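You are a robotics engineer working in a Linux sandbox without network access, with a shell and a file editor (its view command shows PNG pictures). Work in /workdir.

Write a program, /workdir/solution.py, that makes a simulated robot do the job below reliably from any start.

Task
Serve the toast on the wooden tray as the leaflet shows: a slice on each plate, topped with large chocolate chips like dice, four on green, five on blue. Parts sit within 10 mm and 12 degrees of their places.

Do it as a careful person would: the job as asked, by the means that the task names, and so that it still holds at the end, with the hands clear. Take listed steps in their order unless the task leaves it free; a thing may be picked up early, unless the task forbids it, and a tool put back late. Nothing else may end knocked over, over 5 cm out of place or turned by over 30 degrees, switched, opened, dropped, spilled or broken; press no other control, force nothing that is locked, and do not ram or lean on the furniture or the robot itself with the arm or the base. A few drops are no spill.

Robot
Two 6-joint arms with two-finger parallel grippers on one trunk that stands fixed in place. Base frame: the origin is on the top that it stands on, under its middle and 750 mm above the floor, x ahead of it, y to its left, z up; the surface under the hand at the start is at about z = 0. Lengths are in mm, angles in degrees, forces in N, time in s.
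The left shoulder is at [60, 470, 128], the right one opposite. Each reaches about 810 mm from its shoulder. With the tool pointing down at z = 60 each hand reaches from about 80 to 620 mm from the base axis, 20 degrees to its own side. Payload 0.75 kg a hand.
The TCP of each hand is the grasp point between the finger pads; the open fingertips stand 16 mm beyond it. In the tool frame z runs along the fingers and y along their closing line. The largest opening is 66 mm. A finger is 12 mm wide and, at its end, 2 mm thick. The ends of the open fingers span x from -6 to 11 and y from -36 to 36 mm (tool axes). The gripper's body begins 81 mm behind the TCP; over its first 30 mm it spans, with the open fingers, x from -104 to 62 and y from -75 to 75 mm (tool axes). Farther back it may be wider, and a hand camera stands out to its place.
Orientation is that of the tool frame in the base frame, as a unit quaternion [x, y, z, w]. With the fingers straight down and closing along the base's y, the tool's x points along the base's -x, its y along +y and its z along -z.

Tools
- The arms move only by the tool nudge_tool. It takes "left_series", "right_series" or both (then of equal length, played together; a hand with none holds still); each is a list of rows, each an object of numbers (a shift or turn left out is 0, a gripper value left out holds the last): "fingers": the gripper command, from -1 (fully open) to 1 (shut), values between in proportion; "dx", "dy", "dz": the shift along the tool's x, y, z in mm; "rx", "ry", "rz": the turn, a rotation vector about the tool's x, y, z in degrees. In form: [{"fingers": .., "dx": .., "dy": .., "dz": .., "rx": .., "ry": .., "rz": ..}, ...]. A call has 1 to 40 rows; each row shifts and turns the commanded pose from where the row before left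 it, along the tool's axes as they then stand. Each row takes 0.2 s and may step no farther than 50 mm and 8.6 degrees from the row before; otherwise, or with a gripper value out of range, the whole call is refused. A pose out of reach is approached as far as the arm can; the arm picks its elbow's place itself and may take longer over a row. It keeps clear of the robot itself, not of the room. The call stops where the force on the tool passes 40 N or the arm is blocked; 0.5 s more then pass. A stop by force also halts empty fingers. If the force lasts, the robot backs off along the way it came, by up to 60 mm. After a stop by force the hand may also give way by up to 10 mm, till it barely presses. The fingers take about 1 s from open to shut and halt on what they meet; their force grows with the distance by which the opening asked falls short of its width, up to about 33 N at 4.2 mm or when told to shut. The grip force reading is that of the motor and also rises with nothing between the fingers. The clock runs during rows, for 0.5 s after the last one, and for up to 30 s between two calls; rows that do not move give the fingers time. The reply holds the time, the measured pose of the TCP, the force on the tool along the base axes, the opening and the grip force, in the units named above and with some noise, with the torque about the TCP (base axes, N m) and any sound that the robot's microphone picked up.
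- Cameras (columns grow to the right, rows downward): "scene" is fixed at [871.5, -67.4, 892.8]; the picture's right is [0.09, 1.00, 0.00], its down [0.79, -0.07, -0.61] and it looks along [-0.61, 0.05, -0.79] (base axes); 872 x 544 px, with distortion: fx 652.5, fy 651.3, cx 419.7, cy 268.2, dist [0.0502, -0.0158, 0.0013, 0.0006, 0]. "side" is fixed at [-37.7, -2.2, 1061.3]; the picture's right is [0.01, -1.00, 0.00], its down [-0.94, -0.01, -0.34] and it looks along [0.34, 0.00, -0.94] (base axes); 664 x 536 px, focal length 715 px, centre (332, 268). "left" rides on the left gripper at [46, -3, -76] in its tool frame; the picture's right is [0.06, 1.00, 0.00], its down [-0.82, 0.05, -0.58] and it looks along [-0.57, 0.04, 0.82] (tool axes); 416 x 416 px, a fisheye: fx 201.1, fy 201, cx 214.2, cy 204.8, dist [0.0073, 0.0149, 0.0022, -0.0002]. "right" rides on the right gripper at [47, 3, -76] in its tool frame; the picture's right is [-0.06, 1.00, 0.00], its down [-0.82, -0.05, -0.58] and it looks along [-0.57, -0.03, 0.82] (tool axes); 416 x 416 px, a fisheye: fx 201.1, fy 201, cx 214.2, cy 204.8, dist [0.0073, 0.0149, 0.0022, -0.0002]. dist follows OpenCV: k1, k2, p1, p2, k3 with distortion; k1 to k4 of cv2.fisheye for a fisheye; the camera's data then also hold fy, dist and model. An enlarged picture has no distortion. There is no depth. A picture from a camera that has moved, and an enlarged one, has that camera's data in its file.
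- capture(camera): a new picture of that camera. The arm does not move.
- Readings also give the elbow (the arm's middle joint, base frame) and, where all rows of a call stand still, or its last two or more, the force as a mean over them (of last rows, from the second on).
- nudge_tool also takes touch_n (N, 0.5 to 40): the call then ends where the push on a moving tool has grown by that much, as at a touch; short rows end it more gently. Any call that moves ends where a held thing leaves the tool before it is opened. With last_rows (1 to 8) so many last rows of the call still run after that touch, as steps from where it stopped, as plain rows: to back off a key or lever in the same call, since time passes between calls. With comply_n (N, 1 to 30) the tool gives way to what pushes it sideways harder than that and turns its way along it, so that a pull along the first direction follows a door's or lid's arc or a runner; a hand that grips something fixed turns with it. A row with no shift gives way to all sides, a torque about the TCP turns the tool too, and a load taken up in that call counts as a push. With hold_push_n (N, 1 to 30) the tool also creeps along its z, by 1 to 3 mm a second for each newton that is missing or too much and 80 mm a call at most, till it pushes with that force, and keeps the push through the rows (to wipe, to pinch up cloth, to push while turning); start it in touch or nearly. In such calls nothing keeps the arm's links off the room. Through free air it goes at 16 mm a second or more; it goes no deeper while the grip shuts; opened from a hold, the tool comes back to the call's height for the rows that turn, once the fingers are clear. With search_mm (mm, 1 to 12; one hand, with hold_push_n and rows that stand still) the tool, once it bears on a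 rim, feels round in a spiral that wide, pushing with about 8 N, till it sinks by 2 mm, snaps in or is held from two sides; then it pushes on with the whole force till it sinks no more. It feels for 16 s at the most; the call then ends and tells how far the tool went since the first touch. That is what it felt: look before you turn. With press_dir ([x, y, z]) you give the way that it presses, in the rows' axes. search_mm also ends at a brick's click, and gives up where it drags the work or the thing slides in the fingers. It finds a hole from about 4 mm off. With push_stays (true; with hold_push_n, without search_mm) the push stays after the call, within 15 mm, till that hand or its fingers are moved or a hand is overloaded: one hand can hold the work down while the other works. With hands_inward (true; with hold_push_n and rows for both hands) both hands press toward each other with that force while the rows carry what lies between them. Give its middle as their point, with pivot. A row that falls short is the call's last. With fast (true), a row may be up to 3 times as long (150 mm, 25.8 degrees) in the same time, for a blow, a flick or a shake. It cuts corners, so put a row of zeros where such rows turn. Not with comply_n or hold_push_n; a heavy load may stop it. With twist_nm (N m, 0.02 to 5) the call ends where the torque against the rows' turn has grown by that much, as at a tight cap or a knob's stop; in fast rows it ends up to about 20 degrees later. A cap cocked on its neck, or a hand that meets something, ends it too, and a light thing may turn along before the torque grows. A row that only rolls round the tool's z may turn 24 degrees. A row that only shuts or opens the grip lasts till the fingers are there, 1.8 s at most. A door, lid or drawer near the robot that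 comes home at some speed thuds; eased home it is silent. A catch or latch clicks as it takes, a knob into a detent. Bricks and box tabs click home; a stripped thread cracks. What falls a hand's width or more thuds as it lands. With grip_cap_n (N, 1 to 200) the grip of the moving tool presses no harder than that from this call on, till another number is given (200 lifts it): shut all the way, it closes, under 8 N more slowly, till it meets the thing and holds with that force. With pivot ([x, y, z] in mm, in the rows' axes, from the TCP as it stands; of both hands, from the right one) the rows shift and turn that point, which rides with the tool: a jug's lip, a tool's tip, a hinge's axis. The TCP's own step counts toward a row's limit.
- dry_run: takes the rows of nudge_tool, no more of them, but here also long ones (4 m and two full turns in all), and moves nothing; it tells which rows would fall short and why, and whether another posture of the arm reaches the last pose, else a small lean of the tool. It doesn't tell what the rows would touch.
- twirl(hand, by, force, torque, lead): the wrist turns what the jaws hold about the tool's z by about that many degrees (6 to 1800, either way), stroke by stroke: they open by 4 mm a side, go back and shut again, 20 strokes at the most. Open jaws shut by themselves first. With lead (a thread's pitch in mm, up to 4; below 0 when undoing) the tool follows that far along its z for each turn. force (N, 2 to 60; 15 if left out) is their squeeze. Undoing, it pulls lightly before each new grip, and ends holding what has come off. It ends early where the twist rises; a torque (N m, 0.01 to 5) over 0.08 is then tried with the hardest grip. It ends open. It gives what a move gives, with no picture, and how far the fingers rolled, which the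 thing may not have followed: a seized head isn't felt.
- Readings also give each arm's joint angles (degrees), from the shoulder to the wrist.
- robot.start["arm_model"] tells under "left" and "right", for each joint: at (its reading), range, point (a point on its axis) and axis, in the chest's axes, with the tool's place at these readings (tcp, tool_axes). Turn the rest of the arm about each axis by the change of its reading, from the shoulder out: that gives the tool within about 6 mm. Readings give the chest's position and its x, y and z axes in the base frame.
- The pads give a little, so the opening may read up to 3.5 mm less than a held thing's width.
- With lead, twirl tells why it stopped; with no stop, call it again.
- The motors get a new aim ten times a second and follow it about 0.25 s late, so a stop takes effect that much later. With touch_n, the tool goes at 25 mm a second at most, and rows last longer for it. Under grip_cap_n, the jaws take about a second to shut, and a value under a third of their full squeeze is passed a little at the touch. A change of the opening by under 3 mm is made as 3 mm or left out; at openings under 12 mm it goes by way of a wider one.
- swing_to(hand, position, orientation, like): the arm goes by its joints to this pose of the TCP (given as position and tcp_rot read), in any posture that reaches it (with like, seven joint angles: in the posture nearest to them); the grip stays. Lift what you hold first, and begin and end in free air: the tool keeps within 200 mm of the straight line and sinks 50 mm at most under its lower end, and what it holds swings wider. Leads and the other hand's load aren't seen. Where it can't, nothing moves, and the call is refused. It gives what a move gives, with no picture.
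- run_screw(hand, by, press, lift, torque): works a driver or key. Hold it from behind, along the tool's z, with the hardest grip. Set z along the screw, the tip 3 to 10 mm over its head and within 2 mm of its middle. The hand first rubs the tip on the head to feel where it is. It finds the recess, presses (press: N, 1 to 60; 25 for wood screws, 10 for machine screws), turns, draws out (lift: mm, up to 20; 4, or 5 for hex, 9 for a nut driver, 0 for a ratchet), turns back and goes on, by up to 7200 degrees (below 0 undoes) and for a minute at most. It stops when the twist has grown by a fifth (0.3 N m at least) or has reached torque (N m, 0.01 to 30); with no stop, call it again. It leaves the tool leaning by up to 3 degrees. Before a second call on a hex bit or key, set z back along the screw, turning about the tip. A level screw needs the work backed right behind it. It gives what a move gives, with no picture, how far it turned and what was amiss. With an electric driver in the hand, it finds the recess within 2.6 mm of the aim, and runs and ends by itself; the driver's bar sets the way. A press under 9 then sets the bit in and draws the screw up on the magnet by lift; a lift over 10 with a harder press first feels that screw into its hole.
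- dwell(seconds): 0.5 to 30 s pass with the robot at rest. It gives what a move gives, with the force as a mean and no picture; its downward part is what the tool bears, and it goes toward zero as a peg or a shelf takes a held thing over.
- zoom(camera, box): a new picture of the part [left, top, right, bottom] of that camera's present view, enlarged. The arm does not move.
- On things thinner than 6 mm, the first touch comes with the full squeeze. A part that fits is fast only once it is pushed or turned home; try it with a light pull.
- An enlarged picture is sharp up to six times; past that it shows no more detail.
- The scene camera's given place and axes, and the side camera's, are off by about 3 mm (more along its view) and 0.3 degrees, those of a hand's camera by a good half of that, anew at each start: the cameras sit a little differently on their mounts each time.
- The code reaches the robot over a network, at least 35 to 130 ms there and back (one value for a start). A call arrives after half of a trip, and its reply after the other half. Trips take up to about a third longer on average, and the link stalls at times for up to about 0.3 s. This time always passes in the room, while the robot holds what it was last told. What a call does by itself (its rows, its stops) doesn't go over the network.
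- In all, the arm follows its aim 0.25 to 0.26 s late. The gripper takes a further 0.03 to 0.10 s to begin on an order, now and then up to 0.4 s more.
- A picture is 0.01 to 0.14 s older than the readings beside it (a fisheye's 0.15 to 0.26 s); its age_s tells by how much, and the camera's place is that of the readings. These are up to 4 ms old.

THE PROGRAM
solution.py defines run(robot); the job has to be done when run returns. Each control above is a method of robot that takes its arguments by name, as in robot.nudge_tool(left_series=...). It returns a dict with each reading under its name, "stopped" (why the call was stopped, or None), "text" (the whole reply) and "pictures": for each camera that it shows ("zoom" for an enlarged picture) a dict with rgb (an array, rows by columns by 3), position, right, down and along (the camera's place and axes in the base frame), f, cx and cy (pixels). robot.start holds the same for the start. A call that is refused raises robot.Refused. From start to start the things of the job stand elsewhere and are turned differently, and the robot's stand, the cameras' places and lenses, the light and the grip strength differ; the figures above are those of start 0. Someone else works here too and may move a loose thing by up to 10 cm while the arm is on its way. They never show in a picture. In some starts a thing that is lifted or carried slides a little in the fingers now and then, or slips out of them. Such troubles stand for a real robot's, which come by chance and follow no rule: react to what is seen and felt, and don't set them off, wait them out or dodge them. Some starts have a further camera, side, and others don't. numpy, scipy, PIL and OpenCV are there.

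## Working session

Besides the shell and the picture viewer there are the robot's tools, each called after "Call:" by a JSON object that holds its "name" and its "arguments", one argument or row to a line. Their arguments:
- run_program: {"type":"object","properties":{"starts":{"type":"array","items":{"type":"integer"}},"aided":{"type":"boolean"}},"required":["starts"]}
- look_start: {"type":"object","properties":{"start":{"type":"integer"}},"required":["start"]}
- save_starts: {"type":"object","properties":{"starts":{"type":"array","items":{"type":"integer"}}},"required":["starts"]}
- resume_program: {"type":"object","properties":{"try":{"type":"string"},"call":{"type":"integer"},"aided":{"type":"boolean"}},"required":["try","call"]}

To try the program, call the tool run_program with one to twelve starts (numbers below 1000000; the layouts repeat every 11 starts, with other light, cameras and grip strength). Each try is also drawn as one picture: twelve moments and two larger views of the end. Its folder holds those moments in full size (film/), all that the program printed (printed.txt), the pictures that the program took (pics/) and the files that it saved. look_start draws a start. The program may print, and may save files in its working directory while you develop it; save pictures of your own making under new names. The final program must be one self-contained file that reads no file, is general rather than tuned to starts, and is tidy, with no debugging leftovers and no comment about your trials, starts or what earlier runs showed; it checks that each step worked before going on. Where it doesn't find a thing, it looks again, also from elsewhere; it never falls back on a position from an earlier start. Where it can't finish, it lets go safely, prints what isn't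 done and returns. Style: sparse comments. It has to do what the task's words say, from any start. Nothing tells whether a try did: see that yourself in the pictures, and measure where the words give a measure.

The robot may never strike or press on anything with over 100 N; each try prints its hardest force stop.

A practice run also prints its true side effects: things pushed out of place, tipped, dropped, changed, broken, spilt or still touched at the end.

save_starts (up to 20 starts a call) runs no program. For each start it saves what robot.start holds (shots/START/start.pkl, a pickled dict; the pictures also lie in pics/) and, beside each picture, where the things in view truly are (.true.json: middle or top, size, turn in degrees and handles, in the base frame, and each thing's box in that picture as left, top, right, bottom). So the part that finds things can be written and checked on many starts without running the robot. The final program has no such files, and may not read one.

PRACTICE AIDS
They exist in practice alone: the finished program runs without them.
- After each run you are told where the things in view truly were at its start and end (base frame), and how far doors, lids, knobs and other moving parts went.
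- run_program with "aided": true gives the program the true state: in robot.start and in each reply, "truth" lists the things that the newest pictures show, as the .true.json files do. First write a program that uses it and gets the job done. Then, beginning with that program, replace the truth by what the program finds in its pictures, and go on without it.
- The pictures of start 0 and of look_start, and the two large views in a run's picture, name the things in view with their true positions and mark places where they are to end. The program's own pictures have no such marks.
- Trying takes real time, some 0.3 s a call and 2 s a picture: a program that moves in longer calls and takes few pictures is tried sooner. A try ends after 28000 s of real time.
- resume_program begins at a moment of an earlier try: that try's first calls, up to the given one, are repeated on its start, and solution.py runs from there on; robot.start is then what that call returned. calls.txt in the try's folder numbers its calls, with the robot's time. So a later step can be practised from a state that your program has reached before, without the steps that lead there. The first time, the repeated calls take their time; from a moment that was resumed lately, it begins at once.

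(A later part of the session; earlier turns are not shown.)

```bash
cd /workdir && cat src/30_vision.py src/40_arm.py
```

```text
# Pictures

def silhouette(points, step):
    """Points along the outline of a convex body as seen from the origin, and their tangents."""
    rays = unit(points)
    axis = unit(rays.mean(0))
    for _ in range(60):
        worst = np.argmin(rays @ axis)
        if rays[worst] @ axis > 0.15:
            break
        axis = unit(axis + 0.1 * rays[worst])
    across = unit(np.cross(axis, np.eye(3)[np.argmin(abs(axis))]))
    flat = np.c_[rays @ across, rays @ np.cross(axis, across)]
    flat /= np.maximum(rays @ axis, 0.02)[:, None]
    order = cv2.convexHull(np.float32(1000 * flat), returnPoints=False)[:, 0]
    corners = points[np.r_[order, order[0]]]
    sides = np.diff(corners, axis=0)
    ends = np.r_[0, np.cumsum(norm(sides))]
    along = np.arange(step / 2, ends[-1], step)
    side = np.searchsorted(ends, along) - 1
    tangents = unit(sides)[side]
    return corners[side] + tangents * (along - ends[side])[:, None], tangents


def sample(image, pixels):
    pixels = np.float32(pixels)
    return cv2.remap(image, pixels[..., 0], pixels[..., 1], cv2.INTER_LINEAR)


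def camera_pose(picture):
    u, _, v = np.linalg.svd(np.c_[picture['right'], picture['down'], picture['along']])
    pose = move(*picture['position'])
    pose[:3, :3] = u @ v
    return pose


class Camera(Frame):
    def __init__(self, belief, name, pose, sigma, arm=None):
        super().__init__(belief, pose, sigma, arm)
        self.name = name
        self.white = None


class View:
    """A picture as colour maps that shadows change little."""

    def __init__(self, camera, picture):
        self.camera = camera
        self.lens = picture
        rgb = cv2.GaussianBlur(np.float32(picture['rgb']), (0, 0), 0.7)
        log = np.log(rgb + 8)
        green = log[..., 1] - (log[..., 0] + log[..., 2]) / 2
        warm = (log[..., 0] - log[..., 2]) / 2
        self.bright = rgb.max(2)
        self.pale = np.clip((rgb[..., 0] - 215) / 40, 0, 1)
        self.glare = np.float32(rgb.min(2) > 240)
        if camera.white is None:
            table = (self.bright > 90) & (abs(green) < 0.1) & (abs(warm) < 0.25)
            camera.white = [np.median(c[table]) if table.any() else 0 for c in (green, warm)]
        self.green = green - np.float32(camera.white[0])
        self.warm = warm - np.float32(camera.white[1])
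        self.glaze = self.green - np.maximum(self.warm, self.warm / 4)
        self.on_tray = self.bare_tray = 0
        self.inside = np.zeros(self.bright.shape, np.uint8)
        self.inside[2:-2, 2:-2] = 1
        if picture.get('model') == 'fisheye':
            rows, columns = np.indices(self.bright.shape)
            far = np.hypot(columns - picture['cx'], rows - picture['cy']) > 1.07 * picture['f']
            self.inside[far] = 0

    def toast(self, pale):
        wood = np.clip((0.24 * self.warm - self.green) / 0.03, 0, 1) * self.bare_tray
        return (2 * self.warm - self.green + pale / 4) * (1 - wood)

    def colour(self, name):
        """About 1 on a thing of that colour and 0 around it."""
        if name == 'glaze':
            return np.clip(self.glaze, -0.1, 0.2) / 0.1
        if name == 'yellow':
            return np.clip(self.warm, 0, 0.7) / 0.5
        if name == 'toast':
            return np.clip(self.toast(self.pale), -0.3, 1.2) / 0.4
        if name == 'dark':
            return 1 - np.minimum(self.bright, 200) / 100
        return np.clip(self.warm, -0.1, 0.45) / 0.3

    def evidence(self, name):
        """From -1 where the colour is not that one to 1 where it is."""
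        if name == 'glaze':
            level = (self.glaze - 0.05 + 0.08 * self.on_tray) / 0.04
        elif name == 'yellow':
            level = np.minimum((self.green - 0.11) / 0.05, (self.warm - 0.2) / 0.1)
        elif name == 'toast':
            level = (self.toast(self.pale * self.on_tray) - 0.12) / 0.12
        elif name == 'print':
            level = (cv2.morphologyEx(self.warm, cv2.MORPH_CLOSE, np.ones((9, 9))) - 0.21) / 0.07
        else:
            level = (self.warm - 0.17) / 0.08
        return np.clip(level, -1, 1)

    def pixels(self, points):
        lens = self.lens
        k = lens.get('dist')
        if lens.get('model') == 'fisheye':
            r = np.hypot(points[:, 0], points[:, 1]) + 1e-9
            t = np.arctan2(r, points[:, 2])
            t *= np.polyval([k[3], k[2], k[1], k[0], 1], t * t)
            flat = points[:, :2] * (t / r)[:, None]
        else:
            flat = np.clip(points[:, :2] / np.maximum(points[:, 2:], 1), -5, 5)
            if k is not None:
                a, b = flat.T
                r = np.minimum(a * a + b * b, 2)
                gain = np.polyval([k[4], k[1], k[0], 1], r) + 2 * (k[2] * b + k[3] * a)
                flat = flat * gain[:, None] + r[:, None] * [k[3], k[2]]
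        return flat * [lens['f'], lens.get('fy', lens['f'])] + [lens['cx'], lens['cy']]

    def cover(self, bodies, margin):
        """The pixels on convex bodies, which are given in the camera's frame."""
        mask = np.zeros_like(self.inside)
        for body in bodies:
            if unit(body)[:, 2].max() > 0.1:
                outline = np.int32(np.round(self.pixels(silhouette(body, 4)[0])))
                cv2.fillPoly(mask, [outline], 1)
                if margin:
                    cv2.polylines(mask, [outline], True, 1, 2 * margin)
        return mask

    def outline(self, hulls, pose):
        """Outline points in the thing's frame, with their pixels and outward normals."""
        bodies = [apply(pose, hull) for hull in hulls]
        parts = []
        for body in bodies:
            points, tangents = silhouette(body, 1.0)
            pixels = self.pixels(points)
            steps = self.pixels(points + tangents) - pixels
            keep = np.diff(np.floor(np.cumsum(norm(steps)) / 3), prepend=0) > 0
            others = [other for other in bodies if other is not body]
            free = self.inside > self.cover(others, 2)
            keep &= sample(np.float32(free), pixels[None])[0] > 0.99
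            parts.append((points[keep], pixels[keep], unit(steps[keep])[:, ::-1] * [1, -1]))
        points, pixels, normals = map(np.vstack, zip(*parts))
        return apply(inv(pose), points), pixels, normals


def find_edges(colour, usable, pixels, normals, reach):
    """How far along each normal the colour falls off; NaN where it does not."""
    offsets = np.arange(-reach - 4, reach + 4.1, 0.5)
    lines = pixels[:, None] + offsets[:, None] * normals[:, None]
    taps = np.arange(-6, 7)
    kernel = -np.sign(taps) if reach > 4 else -taps * np.exp(-taps ** 2 / 10)
    kernel = np.float32(kernel / kernel[kernel > 0].sum())[None]
    fall = cv2.filter2D(sample(colour, lines), -1, kernel, borderType=cv2.BORDER_REPLICATE)
    clear = cv2.erode(sample(usable, lines), np.ones((1, 9))) > 0.99
    score = np.minimum(fall, 1.5) * (1 - 0.3 * abs(offsets) / reach)
    score[~clear | (abs(offsets) > reach)] = 0
    rows = np.arange(len(pixels))
    best = np.clip(score.argmax(1), 4, len(offsets) - 5)
    found = score[rows, best] > 0.35
    best += np.argmax([fall[rows, best + d] for d in range(-3, 4)], 0) - 3
    a, b, c = (fall[rows, best + d] for d in (-1, 0, 1))
    peak = offsets[best] + np.clip((a - c) / np.minimum(a - 2 * b + c, -1e-6), -2, 2) / 4
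    return np.where(found, peak, np.nan), clear[:, len(offsets) // 2]


# Support is the share of the visible outline that edges bear out, glare counting neither way;
# count is its length in points.
Fit = collections.namedtuple('Fit', 'pose information support count')


def fit_outline(view, thing, pose, spread, usable):
    """Fit a thing's pose in the camera's frame to the edges in the picture."""
    hulls, colour = thing.shapes(), view.colour(thing.colour)
    prior = np.linalg.inv(spread)
    shift, reach = np.zeros(6), None
    for last in range(14, -1, -1):
        points, pixels, normals = view.outline(hulls, pose @ twist(shift))
        if len(points) < 12:
            return Fit(pose, None, 0.0, 0)

        def across(v):
            return ((view.pixels(apply(pose @ twist(v), points)) - pixels) * normals).sum(1)

        slope = linearise(across, shift, range(6 - thing.symmetric))[1]
        if reach is None:
            sigma = np.sqrt(((slope @ spread) * slope).sum(1))
            reach = np.clip(np.round(2.5 * np.percentile(sigma, 80)), 5, 45)
        edges, visible = find_edges(colour, usable, pixels, normals, reach)
        found = ~np.isnan(edges)
        edges, slope = edges[found], slope[found]
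        scale, step = max(reach / 4, 0.7), np.zeros(6)
        for width in (3, 2, 1.4, 1, 1):
            weight = 1 / (1 + ((edges - slope @ step) / (width * scale)) ** 2) ** 2
            weight /= scale ** 2 * max(2, weight.sum() / 60)
            information = slope.T @ (slope * weight[:, None])
            step = np.linalg.solve(information + prior, slope.T @ (weight * edges) - prior @ shift)
        shift = shift + step
        if reach <= 3 and (abs(slope @ step) < 0.5).all():
            break
        if last < 6 or (abs(slope @ step) < reach / 3).all():
            reach = max(3, np.floor(reach * 0.6))
    common = slope.T @ weight
    information -= np.outer(common, common) / (weight.sum() + 1 / 0.3 ** 2)
    size = norm(np.vstack(hulls)).max()
    floor = np.diag(np.square([0.3] * 3 + [np.degrees(0.4 / size)] * 3))
    information = np.linalg.solve(np.eye(6) + information @ floor, information)
    credit = 0.45 * visible * sample(view.glare, pixels[None])[0]
    credit[np.flatnonzero(found)[abs(edges - slope @ step) < 1.6]] = 1
    support = credit.sum() / max(visible.sum(), 1)
    return Fit(pose @ twist(shift), information, support, visible.sum())


def search(thing, views, usable, near, reach, frame=move()):
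    """The pose near another, level in the frame, whose marks fit the views' colours best."""
    cell, rim, height = 5.0, 45, near[2, 3]
    spans = np.broadcast_to(reach, 2) + rim * cell
    xs, ys = (np.arange(c - span, c + span, cell) for c, span in zip(near[:2, 3], spans))
    plane = grid(xs, ys, [height])
    maps = [np.dstack([v.evidence(thing.colour) * u, u]) for v, u in zip(views, usable)]

    @functools.cache
    def layer(level):
        total = 0
        for view, image in zip(views, maps):
            points = apply(inv(view.camera.at()) @ frame, plane + [0, 0, level])
            total = total + sample(image, view.pixels(points).reshape(len(xs), len(ys), 2))
        return total[..., 0] / np.maximum(total[..., 1], 1)

    def agreement(marks):
        cells, levels = np.int32(np.round(marks[:, :2] / cell)), np.round(marks[:, 2])
        size, total = abs(cells).max(), 0
        for level in np.unique(levels):
            kernel = np.zeros((2 * size + 1,) * 2, np.float32)
            np.add.at(kernel, tuple(cells[levels == level].T + size), 1 / len(marks))
            total = total + cv2.filter2D(layer(level), -1, kernel)
        return total[rim:-rim, rim:-rim]

    best, pose = -np.inf, None
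    for yaw in np.add(thing.yaws, bearing(near[:, 0])):
        score = np.min([sign * agreement(apply(Rz(yaw), m)) for m, sign in thing.template()], 0)
        if score.max() > best:
            i, j = np.unravel_index(score.argmax(), score.shape)
            best, pose = score.max(), move(xs[i + rim], ys[j + rim], height) @ Rz(yaw)
    return frame @ pose, best


def round_kernel(size):
    return cv2.getStructuringElement(cv2.MORPH_ELLIPSE, (size, size))


def dark_spots(shade, contrast):
    """The middles of chip-sized dark spots in a map of log lightness with 1 mm cells."""
    shade, core = np.pad(shade, 14, 'edge'), round_kernel(15)
    inner, smooth = cv2.filter2D(shade, -1, core / core.sum()), cv2.blur(shade, (3, 3))
    steps = np.int32(np.round(ring(13, 0, 12)[:, :2]))
    around = np.sort([np.roll(smooth, step, (0, 1)) for step in steps], 0)[3]
    depth = np.minimum(cv2.morphologyEx(shade, cv2.MORPH_BLACKHAT, round_kernel(25)), 0.7)
    filled = cv2.filter2D(depth, -1, core / core.sum())
    peaks = (filled == cv2.dilate(filled, round_kernel(9))) & (around - inner > contrast)
    cells, spots = [], []
    for cell in sorted(np.argwhere(peaks[14:-14, 14:-14]) + 14, key=lambda c: -filled[tuple(c)]):
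        if all(norm(cell - other) > 9 for other in cells):
            cells.append(cell)
    for i, j in cells:
        dark = np.argwhere(shade[i - 11:i + 12, j - 11:j + 12] < (around[i, j] + inner[i, j]) / 2)
        dark += [i - 11, j - 11]
        nearest = norm(dark[:, None] - cells).min(1)
        spots.append(dark[norm(dark - [i, j]) <= np.minimum(nearest, 11)].mean(0) - 14)
    return spots


def chip_misfits(view, pose):
    """How badly the outline of a chip at this pose in the camera's frame fits each way to lie."""
    rays, steps = ring(1, 0, 32), np.arange(0, 13, 0.25)
    points = apply(pose @ move(z=4), (rays[:, None] * steps[:, None]).reshape(-1, 3))
    lightness = view.bright * np.exp(3 * view.green)
    profiles = sample(lightness, view.pixels(points).reshape(len(rays), -1, 2))
    dark = np.median(profiles[:, steps < 5])
    profiles = np.maximum.accumulate(profiles * (steps >= 4), 1)
    around = profiles[:, -1]
    edge = dark + 0.28 * (np.minimum(around, np.median(around)) - dark)
    rays, clear = rays[:, :2], around > 1.5 * dark + 5
    outline = (rays * 0.25 * (profiles < edge[:, None]).sum(1)[:, None])[clear]
    eye = inv(pose)[:3, 3]
    bodies = np.array([apply(lie, Chip.hulls[0]) for lie in Chip.lies])
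    extents = ((bodies[..., :2] - bodies[..., 2:] * eye[:2] / eye[2]) @ rays.T).max(1)
    extents -= extents @ rays @ rays.T * 2 / len(rays)
    misses = (outline @ rays.T - extents[:, None]).max(2)
    free = np.c_[rays, np.ones(len(rays))][clear]
    misses -= misses @ free @ np.linalg.solve(free.T @ free + np.diag([0.1, 0.1, 30]), free.T)
    return np.minimum(misses ** 2, 4).sum(1) / len(rays)


# The arms

UPPER_ARM, FOREARM, HAND, BEND = 305.9, 300.0, 199.7, 11.31
JOINT_LOW = np.array([-165, -95, 35, -165, 14, -165])
JOINT_HIGH = np.array([165, 62, 160, 165, 120, 165])
DRIFT = np.array([0.12, 0.18, 0.15, 0.15, 0.15, 0.2])
FULLY_OPEN = 66.0
STILL = {'dx': 0.0}
TIP = np.array([4.3, 0.0, 16.0])
PINCH = TIP - [0, 0, 7]
HAND_BOXES = [((-30, -75, -111), (30, 75, -81)), ((-104, -22, -152), (-55, 22, -108)),
              ((40, -14, -95), (62, 14, -68)), ((-55, -35, -200), (40, 35, -111))]
LINK_BOXES = [((-35, -35, 130), (35, 35, UPPER_ARM + 35)), ((-35, -35, 0), (35, 35, FOREARM + 25))]


def box_points(low, high, step):
    axes = [np.linspace(a, b, int(np.ceil((b - a) / step)) + 1) for a, b in zip(low, high)]
    points = grid(*axes)
    return points[((points == low) | (points == high)).sum(1) >= 2]


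HAND_POINTS = np.vstack([box_points(*box, 25) for box in HAND_BOXES])
LINK_POINTS = [box_points(*box, 70) for box in LINK_BOXES]


def finger_pair(opening, depths):
    """Corners of both fingers at these distances behind their tips."""
    finger = np.vstack([grid((-0.4 - 0.18 * d, 9 + 0.26 * d), (0, 2.3 + 0.22 * d), [TIP[2] - d])
                        for d in depths]) + [0, opening / 2, 0]
    return [finger, finger * [1, -1, 1]]


def link_poses(base, q):
    upper = base @ Rz(q[0]) @ Ry(q[1] + BEND)
    fore = upper @ move(z=UPPER_ARM) @ Ry(q[2] - BEND)
    return upper, fore, fore @ move(z=FOREARM) @ Rz(q[3]) @ Ry(q[4]) @ Rz(q[5]) @ move(z=HAND)


def joint_angles(base, pose):
    """Out of reach they come out beyond the limits."""
    pose = inv(base) @ pose
    wrist = pose[:3, 3] - HAND * pose[:3, 2]
    c = (wrist @ wrist - UPPER_ARM ** 2 - FOREARM ** 2) / (2 * UPPER_ARM * FOREARM)
    elbow = math.acos(min(1.0, max(-1.0, c)))
    lean = 90 - bearing((norm(wrist[:2]), wrist[2]))
    lean -= bearing((UPPER_ARM + FOREARM * math.cos(elbow), FOREARM * math.sin(elbow)))
    elbow = math.degrees(elbow)
    M = inv(Rz(bearing(wrist)) @ Ry(lean + elbow)) @ pose
    return np.array([bearing(wrist), lean - BEND, elbow + BEND,
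                     bearing(M[:, 2]), tilt(M), bearing((-M[2, 0], M[2, 1]))])


def torques(q):
    """What an arm's own weight puts on each joint, in N m."""
    upper, fore, tool = link_poses(np.eye(4), q)
    elbow, wrist = fore[:3, 3], tool[:3, 3] - HAND * tool[:3, 2]
    hand = 0.9 * 90 * tool[:3, 2]
    lower = hand + 1.3 * (wrist - elbow)
    whole = lower + 2.1 * elbow
    pitch = (fore @ Rz(q[3]))[:3, 1]
    pairs = (whole, upper[:3, 1]), (lower, upper[:3, 1]), (hand, fore[:3, 2]), (hand, pitch)
    return 0.0098 * np.array([0] + [m[0] * a[1] - m[1] * a[0] for m, a in pairs] + [0])


class Arm:
    """Joint angles are those of a plain six-joint arm with the wrist bent one way only.

    Readings and commands refer to the nominal base, true poses to the shoulder as it is believed.
    """

    def __init__(self, robot, belief, side):
        self.robot, self.belief, self.side = robot, belief, side
        self.sign = 1 if side == 'left' else -1
        self.base = move(60, 470 * self.sign, 128)
        self.shoulder = Frame(belief, self.base, [4.5, 4.5, 2, 0.4, 0.4, 0])
        self.offset = belief.add([1.2, 1, 0.6, 3.5, 2, 2.5])
        self.sag = belief.add([0, 0.1, 0.1, 0.3, 0.3, 0])
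        self.drift = belief.add(DRIFT)
        self.load, self.grip = None, None
        self.q = None
        self.read(robot.start)
        self.lost()
        picture = robot.start['pictures'][side]
        self.mount = inv(self.nominal(self.q)) @ camera_pose(picture)
        self.camera = Camera(belief, side, self.at() @ self.mount, [1, 1, 2, .2, .2, .2], self)

    def nominal(self, q):
        return link_poses(self.base, q)[2]

    def links(self, q, x=None):
        return link_poses(self.shoulder.at(x), q)

    def joints(self, pose):
        return joint_angles(self.shoulder.at(), pose)

    def error(self, x, weight):
        return x[self.offset] + x[self.drift] + x[self.sag] * weight

    def angles(self, x=None):
        return self.q + self.error(self.belief.x if x is None else x, self.weight)

    def at(self, x=None):
        return self.links(self.angles(x), x)[2]

    def states(self):
        return set(np.r_[self.offset, self.sag[1:5], self.drift]) | self.shoulder.states()

    def boxes(self):
        upper, fore, tool = self.links(self.angles())
        half = self.opening / 2 + 15
        boxes = LINK_BOXES + HAND_BOXES + [((-20, -half, -81), (25, half, 16))]
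        return list(zip([upper, fore] + [tool] * 5, boxes))

    def read(self, reply):
        pose = move(*reply[self.side + '_position'])
        pose[:3, :3] = Rotation.from_quat(reply[self.side + '_tcp_rot']).as_matrix()
        self.opening = reply[self.side + '_opening']
        self.squeeze = reply[self.side + '_gripper_force']
        self.force = np.array(reply[self.side + '_wrist_force'])
        self.adopt(pose)

    def adopt(self, reading):
        q = joint_angles(self.base, reading)
        if self.q is not None:
            self.belief.fade(self.drift, math.exp(-norm(wrap(q - self.q)) / 70), DRIFT)
        self.q, self.weight = q, torques(q)

    def lag(self, q, way):
        """How far the command has to lead the joints against sag and friction."""
        load = torques(q)[1]
        sag = np.array([0, -0.2 - 0.13 * load, -0.35, 0, -0.15, 0])
        return sag + way * [0.15, 0.13 + 0.083 * abs(load), 0.4, 0.1, 0.25, 0.1]

    def lost(self):
        """After a stop, the robot's commanded pose is known only roughly."""
        self.way, self.bias = np.zeros(6), np.zeros(6)
        self.aim = self.nominal(self.q + self.lag(self.q, self.way))
        self.synced = False

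    def sync(self):
        if not self.synced:
            orientation = Rotation.from_matrix(self.aim[:3, :3]).as_quat().tolist()
            try:
                self.read(self.robot.swing_to(hand=self.side, position=self.aim[:3, 3].tolist(),
                                              orientation=orientation))
                self.synced = True
            except self.robot.Refused:
                pass

    def order(self, rows, **options):
        reply = self.robot.nudge_tool(**{self.side + '_series': rows}, **options)
        self.read(reply)
        if reply['stopped']:
            self.lost()
        return reply['stopped']

    def send(self, rows):
        for i in range(0, len(rows), 40):
            if reason := self.order(rows[i:i + 40]):
                raise Trouble(reason)

    def rows_to(self, aim):
        count = 1 + int(max(norm(untwist(inv(self.aim) @ aim).reshape(2, 3)) / [45, 8]))
        rows = []
        for left in range(count, 0, -1):
            step = untwist(inv(self.aim) @ aim) / left
            rows.append(dict(zip(('dx', 'dy', 'dz', 'rx', 'ry', 'rz'), step.tolist())))
            self.aim = self.aim @ twist(step)
        return rows

    def follow(self, path, opening=None):
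        """Go through true joint angles, one row each."""
        rows, last = [], self.q
        for angles in path:
            wanted = angles - self.error(self.belief.x, torques(angles))
            self.way = np.clip(self.way + (wanted - last) / 0.08, -1, 1)
            rows += self.rows_to(self.nominal(wanted + self.lag(wanted, self.way) + self.bias))
            last = wanted
        if opening is not None:
            rows[0]['fingers'] = 1 - 2 * opening / FULLY_OPEN
        self.send(rows + [STILL])
        self.bias = np.clip(self.bias + 0.8 * (last - self.q), -2, 2)

    def line(self, start, end, step):
        """Joint angles along a straight move that eases in and out."""
        shift, spin = end[:3, 3] - start[:3, 3], untwist(inv(start) @ end)[3:]
        count = 1 + int(1.3 * max(norm(shift), 5 * norm(spin)) / step)
        return [self.joints(move(*t * shift) @ start @ twist(np.r_[0, 0, 0, t * spin]))
                for t in eased(count)]

    def slide(self, pose, step=12, opening=None):
        self.follow(self.line(self.at(), pose, step), opening)

    def settle(self, pose, within=0.8):
        for _ in range(4):
            if norm(self.at()[:3, 3] - pose[:3, 3]) < within:
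                break
            self.slide(pose)

    def arrive(self, pose, within=0.8):
        """Stop a little short first, so that friction is met the same way at the end."""
        gap = self.at()[:3, 3] - pose[:3, 3]
        if norm(gap) > 9:
            self.slide(move(*6 * unit(gap)) @ pose)
        self.slide(pose)
        self.settle(pose, within)

    def lower(self, pose):
        """Come down to a pose on a hard floor, or to the floor if that is met first."""
        for _ in range(3):
            self.slide(pose)
            if self.at()[2, 3] < pose[2, 3] + 1 or self.force[2] > 3.5:
                break
        self.relax()

    def relax(self):
        """Stop leaning on whatever the hand has met."""
        for _ in range(3):
            if norm(self.force) < 4:
                break
            aim = move(*at_most(2, self.force / 4)) @ self.aim
            self.bias += joint_angles(self.base, aim) - joint_angles(self.base, self.aim)
            self.send(self.rows_to(aim) + [STILL])

    def fingers(self, opening, force=None):
        options = {'grip_cap_n': force} if force else {}
        self.order([{'fingers': 1 - 2 * opening / FULLY_OPEN}, STILL], **options)

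    def hold(self):
        """The force on what is between the fingers, once it has come to rest."""
        forces = []
        while len(forces) < 3 or np.ptp(forces[-3:]) > 2 and len(forces) < 10:
            self.order([STILL])
            forces.append(self.squeeze if self.opening > 1 else 0)
        return np.mean(forces[-3:])

    def holding(self):
        return self.opening > 1 and (self.squeeze > 1 or self.hold() > 0.5)


def eased(count):
    t = np.arange(1, count + 1) / count
    return t - 0.4 * np.sin(2 * np.pi * t) / (2 * np.pi)
```

```bash
cd /workdir && cat src/50_scene.py src/60_room.py src/65_grips.py
```

```text
# What is where

class Scene:
    def __init__(self, robot):
        self.robot = robot
        self.belief = belief = Belief()
        self.left, self.right = self.arms = [Arm(robot, belief, s) for s in ('left', 'right')]
        self.fixed = [Camera(belief, name, camera_pose(picture), [2, 2, 4, .25, .25, .25])
                      for name, picture in robot.start['pictures'].items()
                      if name in ('scene', 'side')]
        self.tray = Tray(belief, 'tray')
        self.plates = {name: Plate(belief, name + ' plate') for name in PLATE_PLACES}
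        self.dish = Dish(belief, 'dish')
        self.leaflet = Leaflet(belief, 'leaflet')
        self.rack = Rack(belief, 'rack')
        self.rack.slices = [Slice(belief, 'slice') for _ in SLICE_IN_RACK]
        for toast, pose in zip(self.rack.slices, SLICE_IN_RACK):
            toast.put(pose, np.zeros(6), self.rack)
        self.things = [self.tray, self.dish, *self.plates.values(), self.leaflet, self.rack,
                       *self.rack.slices]
        self.table = Table(belief, 'table')
        self.chip = Chip(belief, 'chip')

    def other(self, arm):
        return self.left if arm is self.right else self.right

    def present(self):
        return [t for t in self.things if t.known or t.parent is self.rack and self.rack.known]

    def view(self, camera):
        time.sleep(0.25)
        picture = self.robot.capture(camera=camera.name)['pictures'][camera.name]
        if camera.parent:
            camera.parent.adopt(camera_pose(picture) @ inv(camera.parent.mount))
        view = View(camera, picture)
        if self.tray.known:
            plates = [plate for plate in self.plates.values() if plate.known]
            view.on_tray = np.float32(view.cover(self.bodies(view, [self.tray]), 0))
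            view.bare_tray = view.on_tray > view.cover(self.bodies(view, plates), 0)
        return view

    def bodies(self, view, things):
        return [apply(inv(view.camera.at()) @ t.at(), hull) for t in things for hull in t.shapes()]

    def robot_mask(self, view, margin=3):
        into = inv(view.camera.at())
        bodies = []
        for arm in self.arms:
            if arm is view.camera.parent:
                fingers = finger_pair(arm.opening, (0, 88)) + [grid((-30, 30), (-75, 75), (-81, -70))]
                bodies += [apply(into @ arm.at(), body) for body in fingers]
            else:
                bodies += [apply(into @ T, grid(*zip(*box))) for T, box in arm.boxes()]
        return view.cover(bodies, margin)

    def unhidden(self, view, hidden_by):
        return view.inside > (view.cover(self.bodies(view, hidden_by), 4) | self.robot_mask(view))

    def usable(self, view, hidden_by):
        return np.float32(self.unhidden(view, hidden_by) & (view.bright > 35))

    def over(self, thing):
        return [t for t in self.things if t.known and t is not thing
                and (t.held(), t.rank) >= (thing.held(), thing.rank)]

    def beside(self, thing):
        return [t for t in self.things
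                if t.known and t is not thing and not isinstance(t, thing.lies_on)]

    def sight_fingers(self, view):
        """The fingertips tell how the camera sits on its mount."""
        arm = view.camera.parent
        tips = Thing(self.belief, 'fingertips')
        tips.hulls, tips.colour = finger_pair(arm.opening, (0, 60)), 'dark'
        tips.put(arm.at(), np.zeros(6), arm)
        into = inv(view.camera.at()) @ arm.at()
        roots = view.cover([apply(into, f) for f in finger_pair(arm.opening, (50, 88))], 10)
        self.measure(view, tips, np.float32(view.inside > roots))

    def measure(self, view, thing, usable=None):
        """Fit a thing's outline: True if it is borne out, False if not, None if out of sight."""
        belief, camera = self.belief, view.camera
        states = camera.states() | thing.states()

        def miss(x):
            return untwist(inv(pose) @ inv(camera.at(x)) @ thing.at(x))

        pose = inv(camera.at()) @ thing.at()
        spread = belief.spread(miss, states)[1] + np.diag(np.square([2, 2, 2, .7, .7, .7]))
        if usable is None:
            usable = self.usable(view, self.over(thing))
        fit = fit_outline(view, thing, pose, spread, usable)
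        if fit.count < 25:
            return None
        if fit.support < 0.85 and not thing.held():
            fit = self.refit(view, thing, fit, spread, usable)
        if fit.support < 0.55:
            return False if fit.support < 0.35 else None
        pose = fit.pose
        if belief.surprise(miss, states, fit.information) > 30:
            belief.loosen(thing.index, np.full(6, 10) if thing.held() else thing.play)
            if camera.parent:
                belief.loosen(camera.parent.drift, 2 * DRIFT)
        belief.fuse(miss, states, fit.information)
        if isinstance(thing, Plate):
            pixels = view.pixels(apply(pose, thing.marks[::10]))[None]
            hues = sample(view.green + view.warm, pixels)[sample(usable, pixels) > 0.99]
            thing.hues += hues.tolist()
        return True

    def refit(self, view, thing, fit, spread, usable):
        """Try again with more leeway, and then wherever nearby the thing may have been moved to."""
        free = self.usable(view, self.beside(thing))
        moved, score = search(thing, [view], [free], thing.at(), 50 if thing.parent else 130)
        for pose in [thing.at()] * int(fit.support < 0.55) + [moved] * int(score > 0.3):
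            other = fit_outline(view, thing, inv(view.camera.at()) @ pose,
                                spread + np.diag(np.square(thing.play / 2 + ASKEW / 4)), usable)
            better = other.support * other.count > max(40, 1.1 * fit.support * fit.count)
            if better and other.support > max(0.75, fit.support + 0.12):
                thing.put(pose, thing.play, thing.parent)
                return other
        return fit

    def likeliest(self, thing, guesses, sigma, views):
        """Of guesses at a thing's pose, the fit that the views bear out best, and how well."""
        usable = [self.usable(view, self.over(thing)) for view in views]
        results = []
        for pose in guesses:
            fits = [fit_outline(view, thing, inv(view.camera.at()) @ pose, np.diag(np.square(sigma)), mask)
                    for view, mask in zip(views, usable)]
            credit = [(fit.support - 0.7) * fit.count for fit in fits]
            i = np.argmax(credit)
            results.append((views[i].camera.at() @ fits[i].pose, sum(credit)))
        return max(results, key=lambda result: result[1])

    def back_in_rack(self, toast, views):
        """A slice that slips out as it is lifted stands in its slot again, or rolls along it."""
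        slot = self.rack.at() @ SLICE_IN_RACK[self.rack.slices.index(toast)]
        usable = [self.usable(view, self.over(toast)) for view in views]
        rolled = search(toast, views, usable, move(y=-10), (150, 25), slot)[0]
        guesses = [slot] + [rolled @ Rz(roll) for roll in range(0, 360, 90)]
        pose, credit = self.likeliest(toast, guesses, [8, 4, 2, 1, 1, 6], views)
        if credit > 8:
            toast.put(pose, np.zeros(6), self.rack)
        return toast.parent is self.rack

    def find(self, thing, views):
        """Search the views for a thing, anywhere on the table or, once handled, on others."""
        if thing in self.rack.slices and self.back_in_rack(thing, views):
            return True
        if thing is self.leaflet:
            views = [v for v in views if v.camera.at()[0, 3] < self.tray.at()[0, 3] + 100]
        usable = [self.usable(view, self.beside(thing)) for view in views]
        pose, score = max((search(thing, views, usable, move(290, 0, height), (390, 560))
                           for height in ((6, 16, 26) if thing.handled else (0,))),
                          key=lambda result: result[1])
        if score > 0.45:
            play = thing.play + ASKEW * thing.handled
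            if thing in self.rack.slices:
                turned = [pose @ Rz(yaw) for yaw in range(0, 360, 30)]
                pose = self.likeliest(thing, turned, play, views)[0]
            thing.put(pose, play)
            verdicts = [thing is self.leaflet or self.measure(view, thing) for view in views]
            thing.known = verdicts.count(True) > verdicts.count(False)
        return thing.known

    def chips_in(self, view, surface):
        """The chips that a view shows on a surface, and a test of what it shows at all."""
        outline, into = surface.hulls[0], inv(view.camera.at()) @ surface.at()
        low, high = outline.min(0)[:2] - 12, outline.max(0)[:2] + 12
        axes = *map(np.arange, low, high), [surface.floor + 4]
        pixels = view.pixels(apply(into, grid(*axes))).reshape(len(axes[0]), -1, 2)
        clear = self.unhidden(view, [t for t in self.over(surface) if t.rank >= Rack.rank])
        shown = cv2.erode(sample(np.float32(clear), pixels), round_kernel(15)) > 0.99
        shown &= sample(view.cover(self.bodies(view, self.over(surface)), 0), pixels) == 0

        def in_sight(chip):
            steep = unit(inv(into)[:3, 3] - chip)[2] > 0.55
            return steep and within(outline, chip) and shown[tuple(np.int32(chip[:2] - low))]

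        # Unlike a shadow, chocolate lacks green.
        green = sample(np.minimum(view.green, 0.25), pixels)
        spots = dark_spots(np.log(sample(view.bright, pixels) + 8) + 2.5 * green, surface.contrast)
        if surface in (self.tray, self.table):
            green = cv2.blur(green, (7, 7))
            spots = [spot for spot in spots if green[tuple(np.int32(spot))] < -0.012]
        return list(filter(in_sight, (surface.ground(low + spot) for spot in spots))), in_sight

    def sight_chips(self, view, surface):
        found, in_sight = self.chips_in(view, surface)
        surface.chips = found + [chip for chip in surface.chips if not in_sight(chip)
                                 and all(norm(chip - other) > 15 for other in found)]

    def sight_strays(self, views, surface):
        """From afar, a chip counts only if most of the views that show its place agree."""
        sightings = [self.chips_in(view, surface) for view in views]
        spots = [chip for found, _ in sightings for chip in found]
        surface.chips = []
        for spot in spots:
            same = [other for other in spots if norm(other - spot) < 12]
            chances = sum(bool(in_sight(spot)) for _, in_sight in sightings)
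            if len(same) > max(1, chances / 2) and all(norm(spot - c) > 15 for c in surface.chips):
                surface.chips.append(np.mean(same, 0))

    def look(self, camera):
        view = self.view(camera)
        seen = {t: self.measure(view, t) for t in self.things if t.known and t is not self.leaflet}
        return view, seen


# Ways through the room

GROUND, KEEP_OUT = 'ground', 'keep out'
FIXTURES = [(GROUND, solid(move(z=-500), (2000, 2000, 500))),
            ('stand', solid(move(z=50), (50, 50, 50), 50)),
            ('stand', solid(move(-20, 0, 500), (50, 32, 500), 30))]
FIXTURES += [(kind, solid(move(60, y, z), (r, r, z), r)) for y in (-470, 470) for kind, r, z in
             (('shoulder', 100, 10), ('shoulder', 75, 85), (KEEP_OUT, 130, 12), (KEEP_OUT, 100, 90))]
FIXTURES += [('wall', solid(move(y=y), (2000, 100, 2000))) for y in (-705, 780)]
SAFE_GAP = 8.0


class Room:
    """The room as an arm meets it. Its fingers and its load may touch what is named."""

    def __init__(self, scene, arm, opening, touching=(), without=(), load=None):
        self.arm = arm
        items = list(FIXTURES)
        for thing in scene.present():
            if thing.parent is not arm and thing not in without:
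                items += [(thing, (thing.at() @ T, half, r)) for T, half, r in thing.solids]
        if scene.tray.known:
            items.append((GROUND, solid(scene.tray.at(), (170, 90, TRAY_FLOOR))))
        for T, (low, high) in scene.other(arm).boxes():
            items.append(('arm', solid(T @ move(*np.add(low, high) / 2),
                                       np.subtract(high, low) / 2 + 20)))
        self.into = np.array([inv(s[0]) for _, s in items])
        self.radius = np.array([[s[2]] for _, s in items])
        self.core = np.array([s[1] for _, s in items]) - self.radius * [1, 1, 0]
        load = np.zeros((0, 3)) if load is None else load
        fingers = np.vstack(finger_pair(opening, (0, 7, 14, 21, 28, 36, 45, 60, 75)))
        self.points = np.vstack([load, fingers, HAND_POINTS])
        self.allowance = np.zeros((len(items), len(self.points) + sum(map(len, LINK_POINTS))))
        self.allowance[:, len(load):len(load) + len(fingers)] = SAFE_GAP - 1
        self.allowance[[owner in touching for owner, _ in items], :len(load) + len(fingers)] = 1e3
        self.allowance[[owner == KEEP_OUT for owner, _ in items], :len(load)] = 1e3

    def distances(self, points):
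        local = points @ self.into[:, :3, :3].transpose(0, 2, 1) + self.into[:, None, :3, 3]
        x, y, z = (abs(local) - self.core[:, None]).transpose(2, 0, 1)

        def corner(a, b):
            return np.hypot(np.maximum(a, 0), np.maximum(b, 0)) + np.minimum(np.maximum(a, b), 0)

        return corner(corner(x, y) - self.radius, z)

    def clearance(self, q):
        upper, fore, tool = self.arm.links(q)
        points = np.vstack([apply(tool, self.points), apply(upper, LINK_POINTS[0]),
                            apply(fore, LINK_POINTS[1])])
        return (self.distances(points) + self.allowance).min()

    def ease(self, *poses):
        """From 0 where a pose cannot be taken to 1 where hand and joints have room to spare."""
        angles = [self.arm.joints(pose) for pose in poses]
        bend = min(80 - np.ptp(angles, axis=0).max(), *map(joint_room, angles))
        if bend <= 0:
            return 0.0
        gap = max(0, min(map(self.clearance, angles)) - SAFE_GAP)
        return (1 - math.exp(-bend / 10)) * (1 - math.exp(-gap / 8))

    def sweep(self, start, end, step):
        """About the shoulder, changing height, reach and lean evenly."""
        arm = self.arm
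        a, b = (bearing((pose - arm.base)[:3, 3]) for pose in (start, end))
        first, last = (Rz(-c) @ inv(arm.base) @ pose for c, pose in ((a, start), (b, end)))
        shift, spin = last[:3, 3] - first[:3, 3], untwist(inv(first) @ last)[3:]
        arc = np.radians(b - a) * norm(first[:2, 3] + last[:2, 3]) / 2
        count = 1 + int(max(np.hypot(arc, norm(shift)), 5 * (norm(spin) + abs(b - a))) / step)
        return [arm.joints(arm.base @ Rz(a + t * (b - a)) @ move(*t * shift) @ first
                           @ twist(np.r_[0, 0, 0, t * spin])) for t in eased(count)]

    def unwind(self, start, end, step):
        a, b = self.arm.joints(start), self.arm.joints(end)
        count = 1 + int(norm((b - a) * [9, 7, 7, 5, 5, 5]) / step)
        return [a + t * (b - a) for t in eased(count)]

    def detour(self, via, start, end, step):
        return self.unwind(start, via, step) + self.unwind(via, end, step)

    def route(self, start, end, step):
        """The lowest clear way: up, across and down."""
        arm = self.arm
        ends = [arm.joints(start), arm.joints(end)]
        gaps = [min(SAFE_GAP, self.clearance(q) - 1) for q in ends]
        bend = min(0, *map(joint_room, ends)) - 3
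        ways = list(itertools.product((0, 70, 110, 160, 220, 280, 340), (self.sweep, self.unwind)))
        for height, q, roll, fold in itertools.product((0, 140), ends, ends, (-20, 10, -50)):
            via = arm.links(np.r_[q[0], fold, 70 - fold, roll[3:]])[2]
            ways.append((height, functools.partial(self.detour, via)))
        best, most = None, -12
        for height, across in ways:
            a, b = (move(z=max(0, height - pose[2, 3])) @ pose for pose in (start, end))
            legs = [arm.line(start, a, step), across(a, b, step), arm.line(b, end, step)]
            path = sum(legs, [])
            jump = abs(np.diff(ends[:1] + path, axis=0)).max()
            if min(map(joint_room, path)) < bend or jump > 25:
                continue
            spare = min(gain * (self.clearance(q) - gap) for leg, gap, gain in
                        zip(legs, (gaps[0], 20, gaps[1]), (3, 1, 3)) for q in leg)
            if spare >= 0:
                return path
            if spare > most:
                best, most = path, spare
        return best


def joint_room(q):
    return min((q - JOINT_LOW).min(), (JOINT_HIGH - q).min())


# Grips: tool poses in the frame of what is gripped

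RIM_OPENING = 18.0
PUSH_OPENING = 34.0
CHIP_OPENING = 25.0
SLICE_OPENING = 30.0
FACE_OVERLAP = 22.0
SOFT_OPENINGS = [SLICE_THICKNESS - squeeze for squeeze in (0.7, 1.1, 1.7, 2.7, 3.7)]


def aimed(position, heading, lean=0.0, roll=0.0):
    """A tool pose that points down, leaning toward a heading."""
    return move(*position) @ Rz(heading) @ Ry(180 - lean) @ Rz(roll)


def up(pose, height):
    return move(z=height) @ pose


def back(pose, distance):
    return pose @ move(z=-distance)


def about(point, spin):
    return move(*point) @ twist(np.r_[0, 0, 0, spin]) @ move(*-point)


def rim_grip(roll):
    """One finger under a plate's rim and one on it."""
    return aimed((-PLATE_RADIUS, 0, PLATE_RIM), 0, 45) @ move(-4.5, 0, 14) @ Rz(roll) @ move(*-TIP)


def chip_grip(lean):
    return aimed((0, 0, 0.5 + lean / 24), 0, lean) @ move(-lean / 8) @ move(*-TIP)


def waist_grip(lean, roll):
    """Across the foot of a chip that lies on its side, pointing along x."""
    return aimed((0, 0, 7.5), 0, lean, roll) @ move(z=5.5) @ move(*-TIP)


def to_edge(way):
    """A pose in a slice's frame, moved along its y to the slice's edge."""
    steps = [way @ move(y=r) for r in np.arange(70, 0, -0.5)]
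    return next((pose for pose in steps if within(SLICE_OUTLINE, pose[:, 3])), way)


def face_grip(side, roll):
    """A finger on each face of a slice, coming from its round end (side 0) or from beside it."""
    edge = to_edge(move(y=15) @ Rz(-side))
    return edge @ move(y=-FACE_OVERLAP) @ Rx(90) @ Rz(roll) @ move(*-TIP)


def scooping(grip, angle):
    """Where the open fingers meet a slice, and where they hold it, tipped up by that angle."""
    along, under = grip[:3, 2], [0, 0, -SLICE_THICKNESS / 2]
    spin = angle * np.cross([0, 0, 1], along)
    foot = along * (SLICE_OUTLINE @ along[:2]).max() + under
    edge = apply(grip, TIP) - FACE_OVERLAP * along + under
    entry = back(up(grip, 5), 9) if angle else grip
    return about(edge, spin) @ entry, about(foot, spin) @ grip


def edge_touch(side, lean, roll):
    """Both fingertips, set PUSH_OPENING apart, against one edge of a slice."""
    way = move(y=-6) @ Rz(side)
    a, b = (to_edge(way @ move(x=s * PUSH_OPENING / 2))[:3, 3] for s in (-1, 1))
    outward = unit(np.cross([0, 0, 1], b - a))
    middle = (a + b) / 2 + 8 * outward + [0, 0, 1]
    return aimed(middle, bearing(-outward), lean, roll) @ move(*-TIP), outward


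def laying(grip, slope):
    """Tool poses that lay a slice down at the origin.

    It is stood on its far edge. The open lower finger then lets the near edge down, turned so
    steep that it does not drag the slice as it leaves. A slice comes to rest a little toward the
    hand and toward its round end.
    """
    edges = np.array([(1.0, 0, 0), (-1, 0, 0), (0, 1, 0), (0, -1, 0)])
    near = edges[np.argmin(edges @ grip[:3, 2])]
    axis, under = np.cross(near, [0, 0, 1]), [0, 0, -SLICE_THICKNESS / 2]
    tip = apply(grip, TIP) * [1, 1, 0]
    foot = near * (SLICE_OUTLINE @ near[:2]).min() + under
    edge = to_edge(move(*tip) @ Rz(bearing(near) - 90))[:3, 3]
    opened = up(grip, (FULLY_OPEN - SLICE_THICKNESS) / 2)

    def propping(angle, steepness, overlap):
        return (about(foot, angle * axis) @ about(edge + under, (steepness - angle) * axis)
                @ move(*edge - tip - overlap * near) @ opened)

    steep = propping(17, 77, 13)
    poses = [about(foot, slope * axis) @ grip, propping(slope - 17, 62, 16), steep,
             move(*10 * near) @ steep]
    return [move(*-2 * near - [0, 4.5, 0]) @ pose for pose in poses]
```

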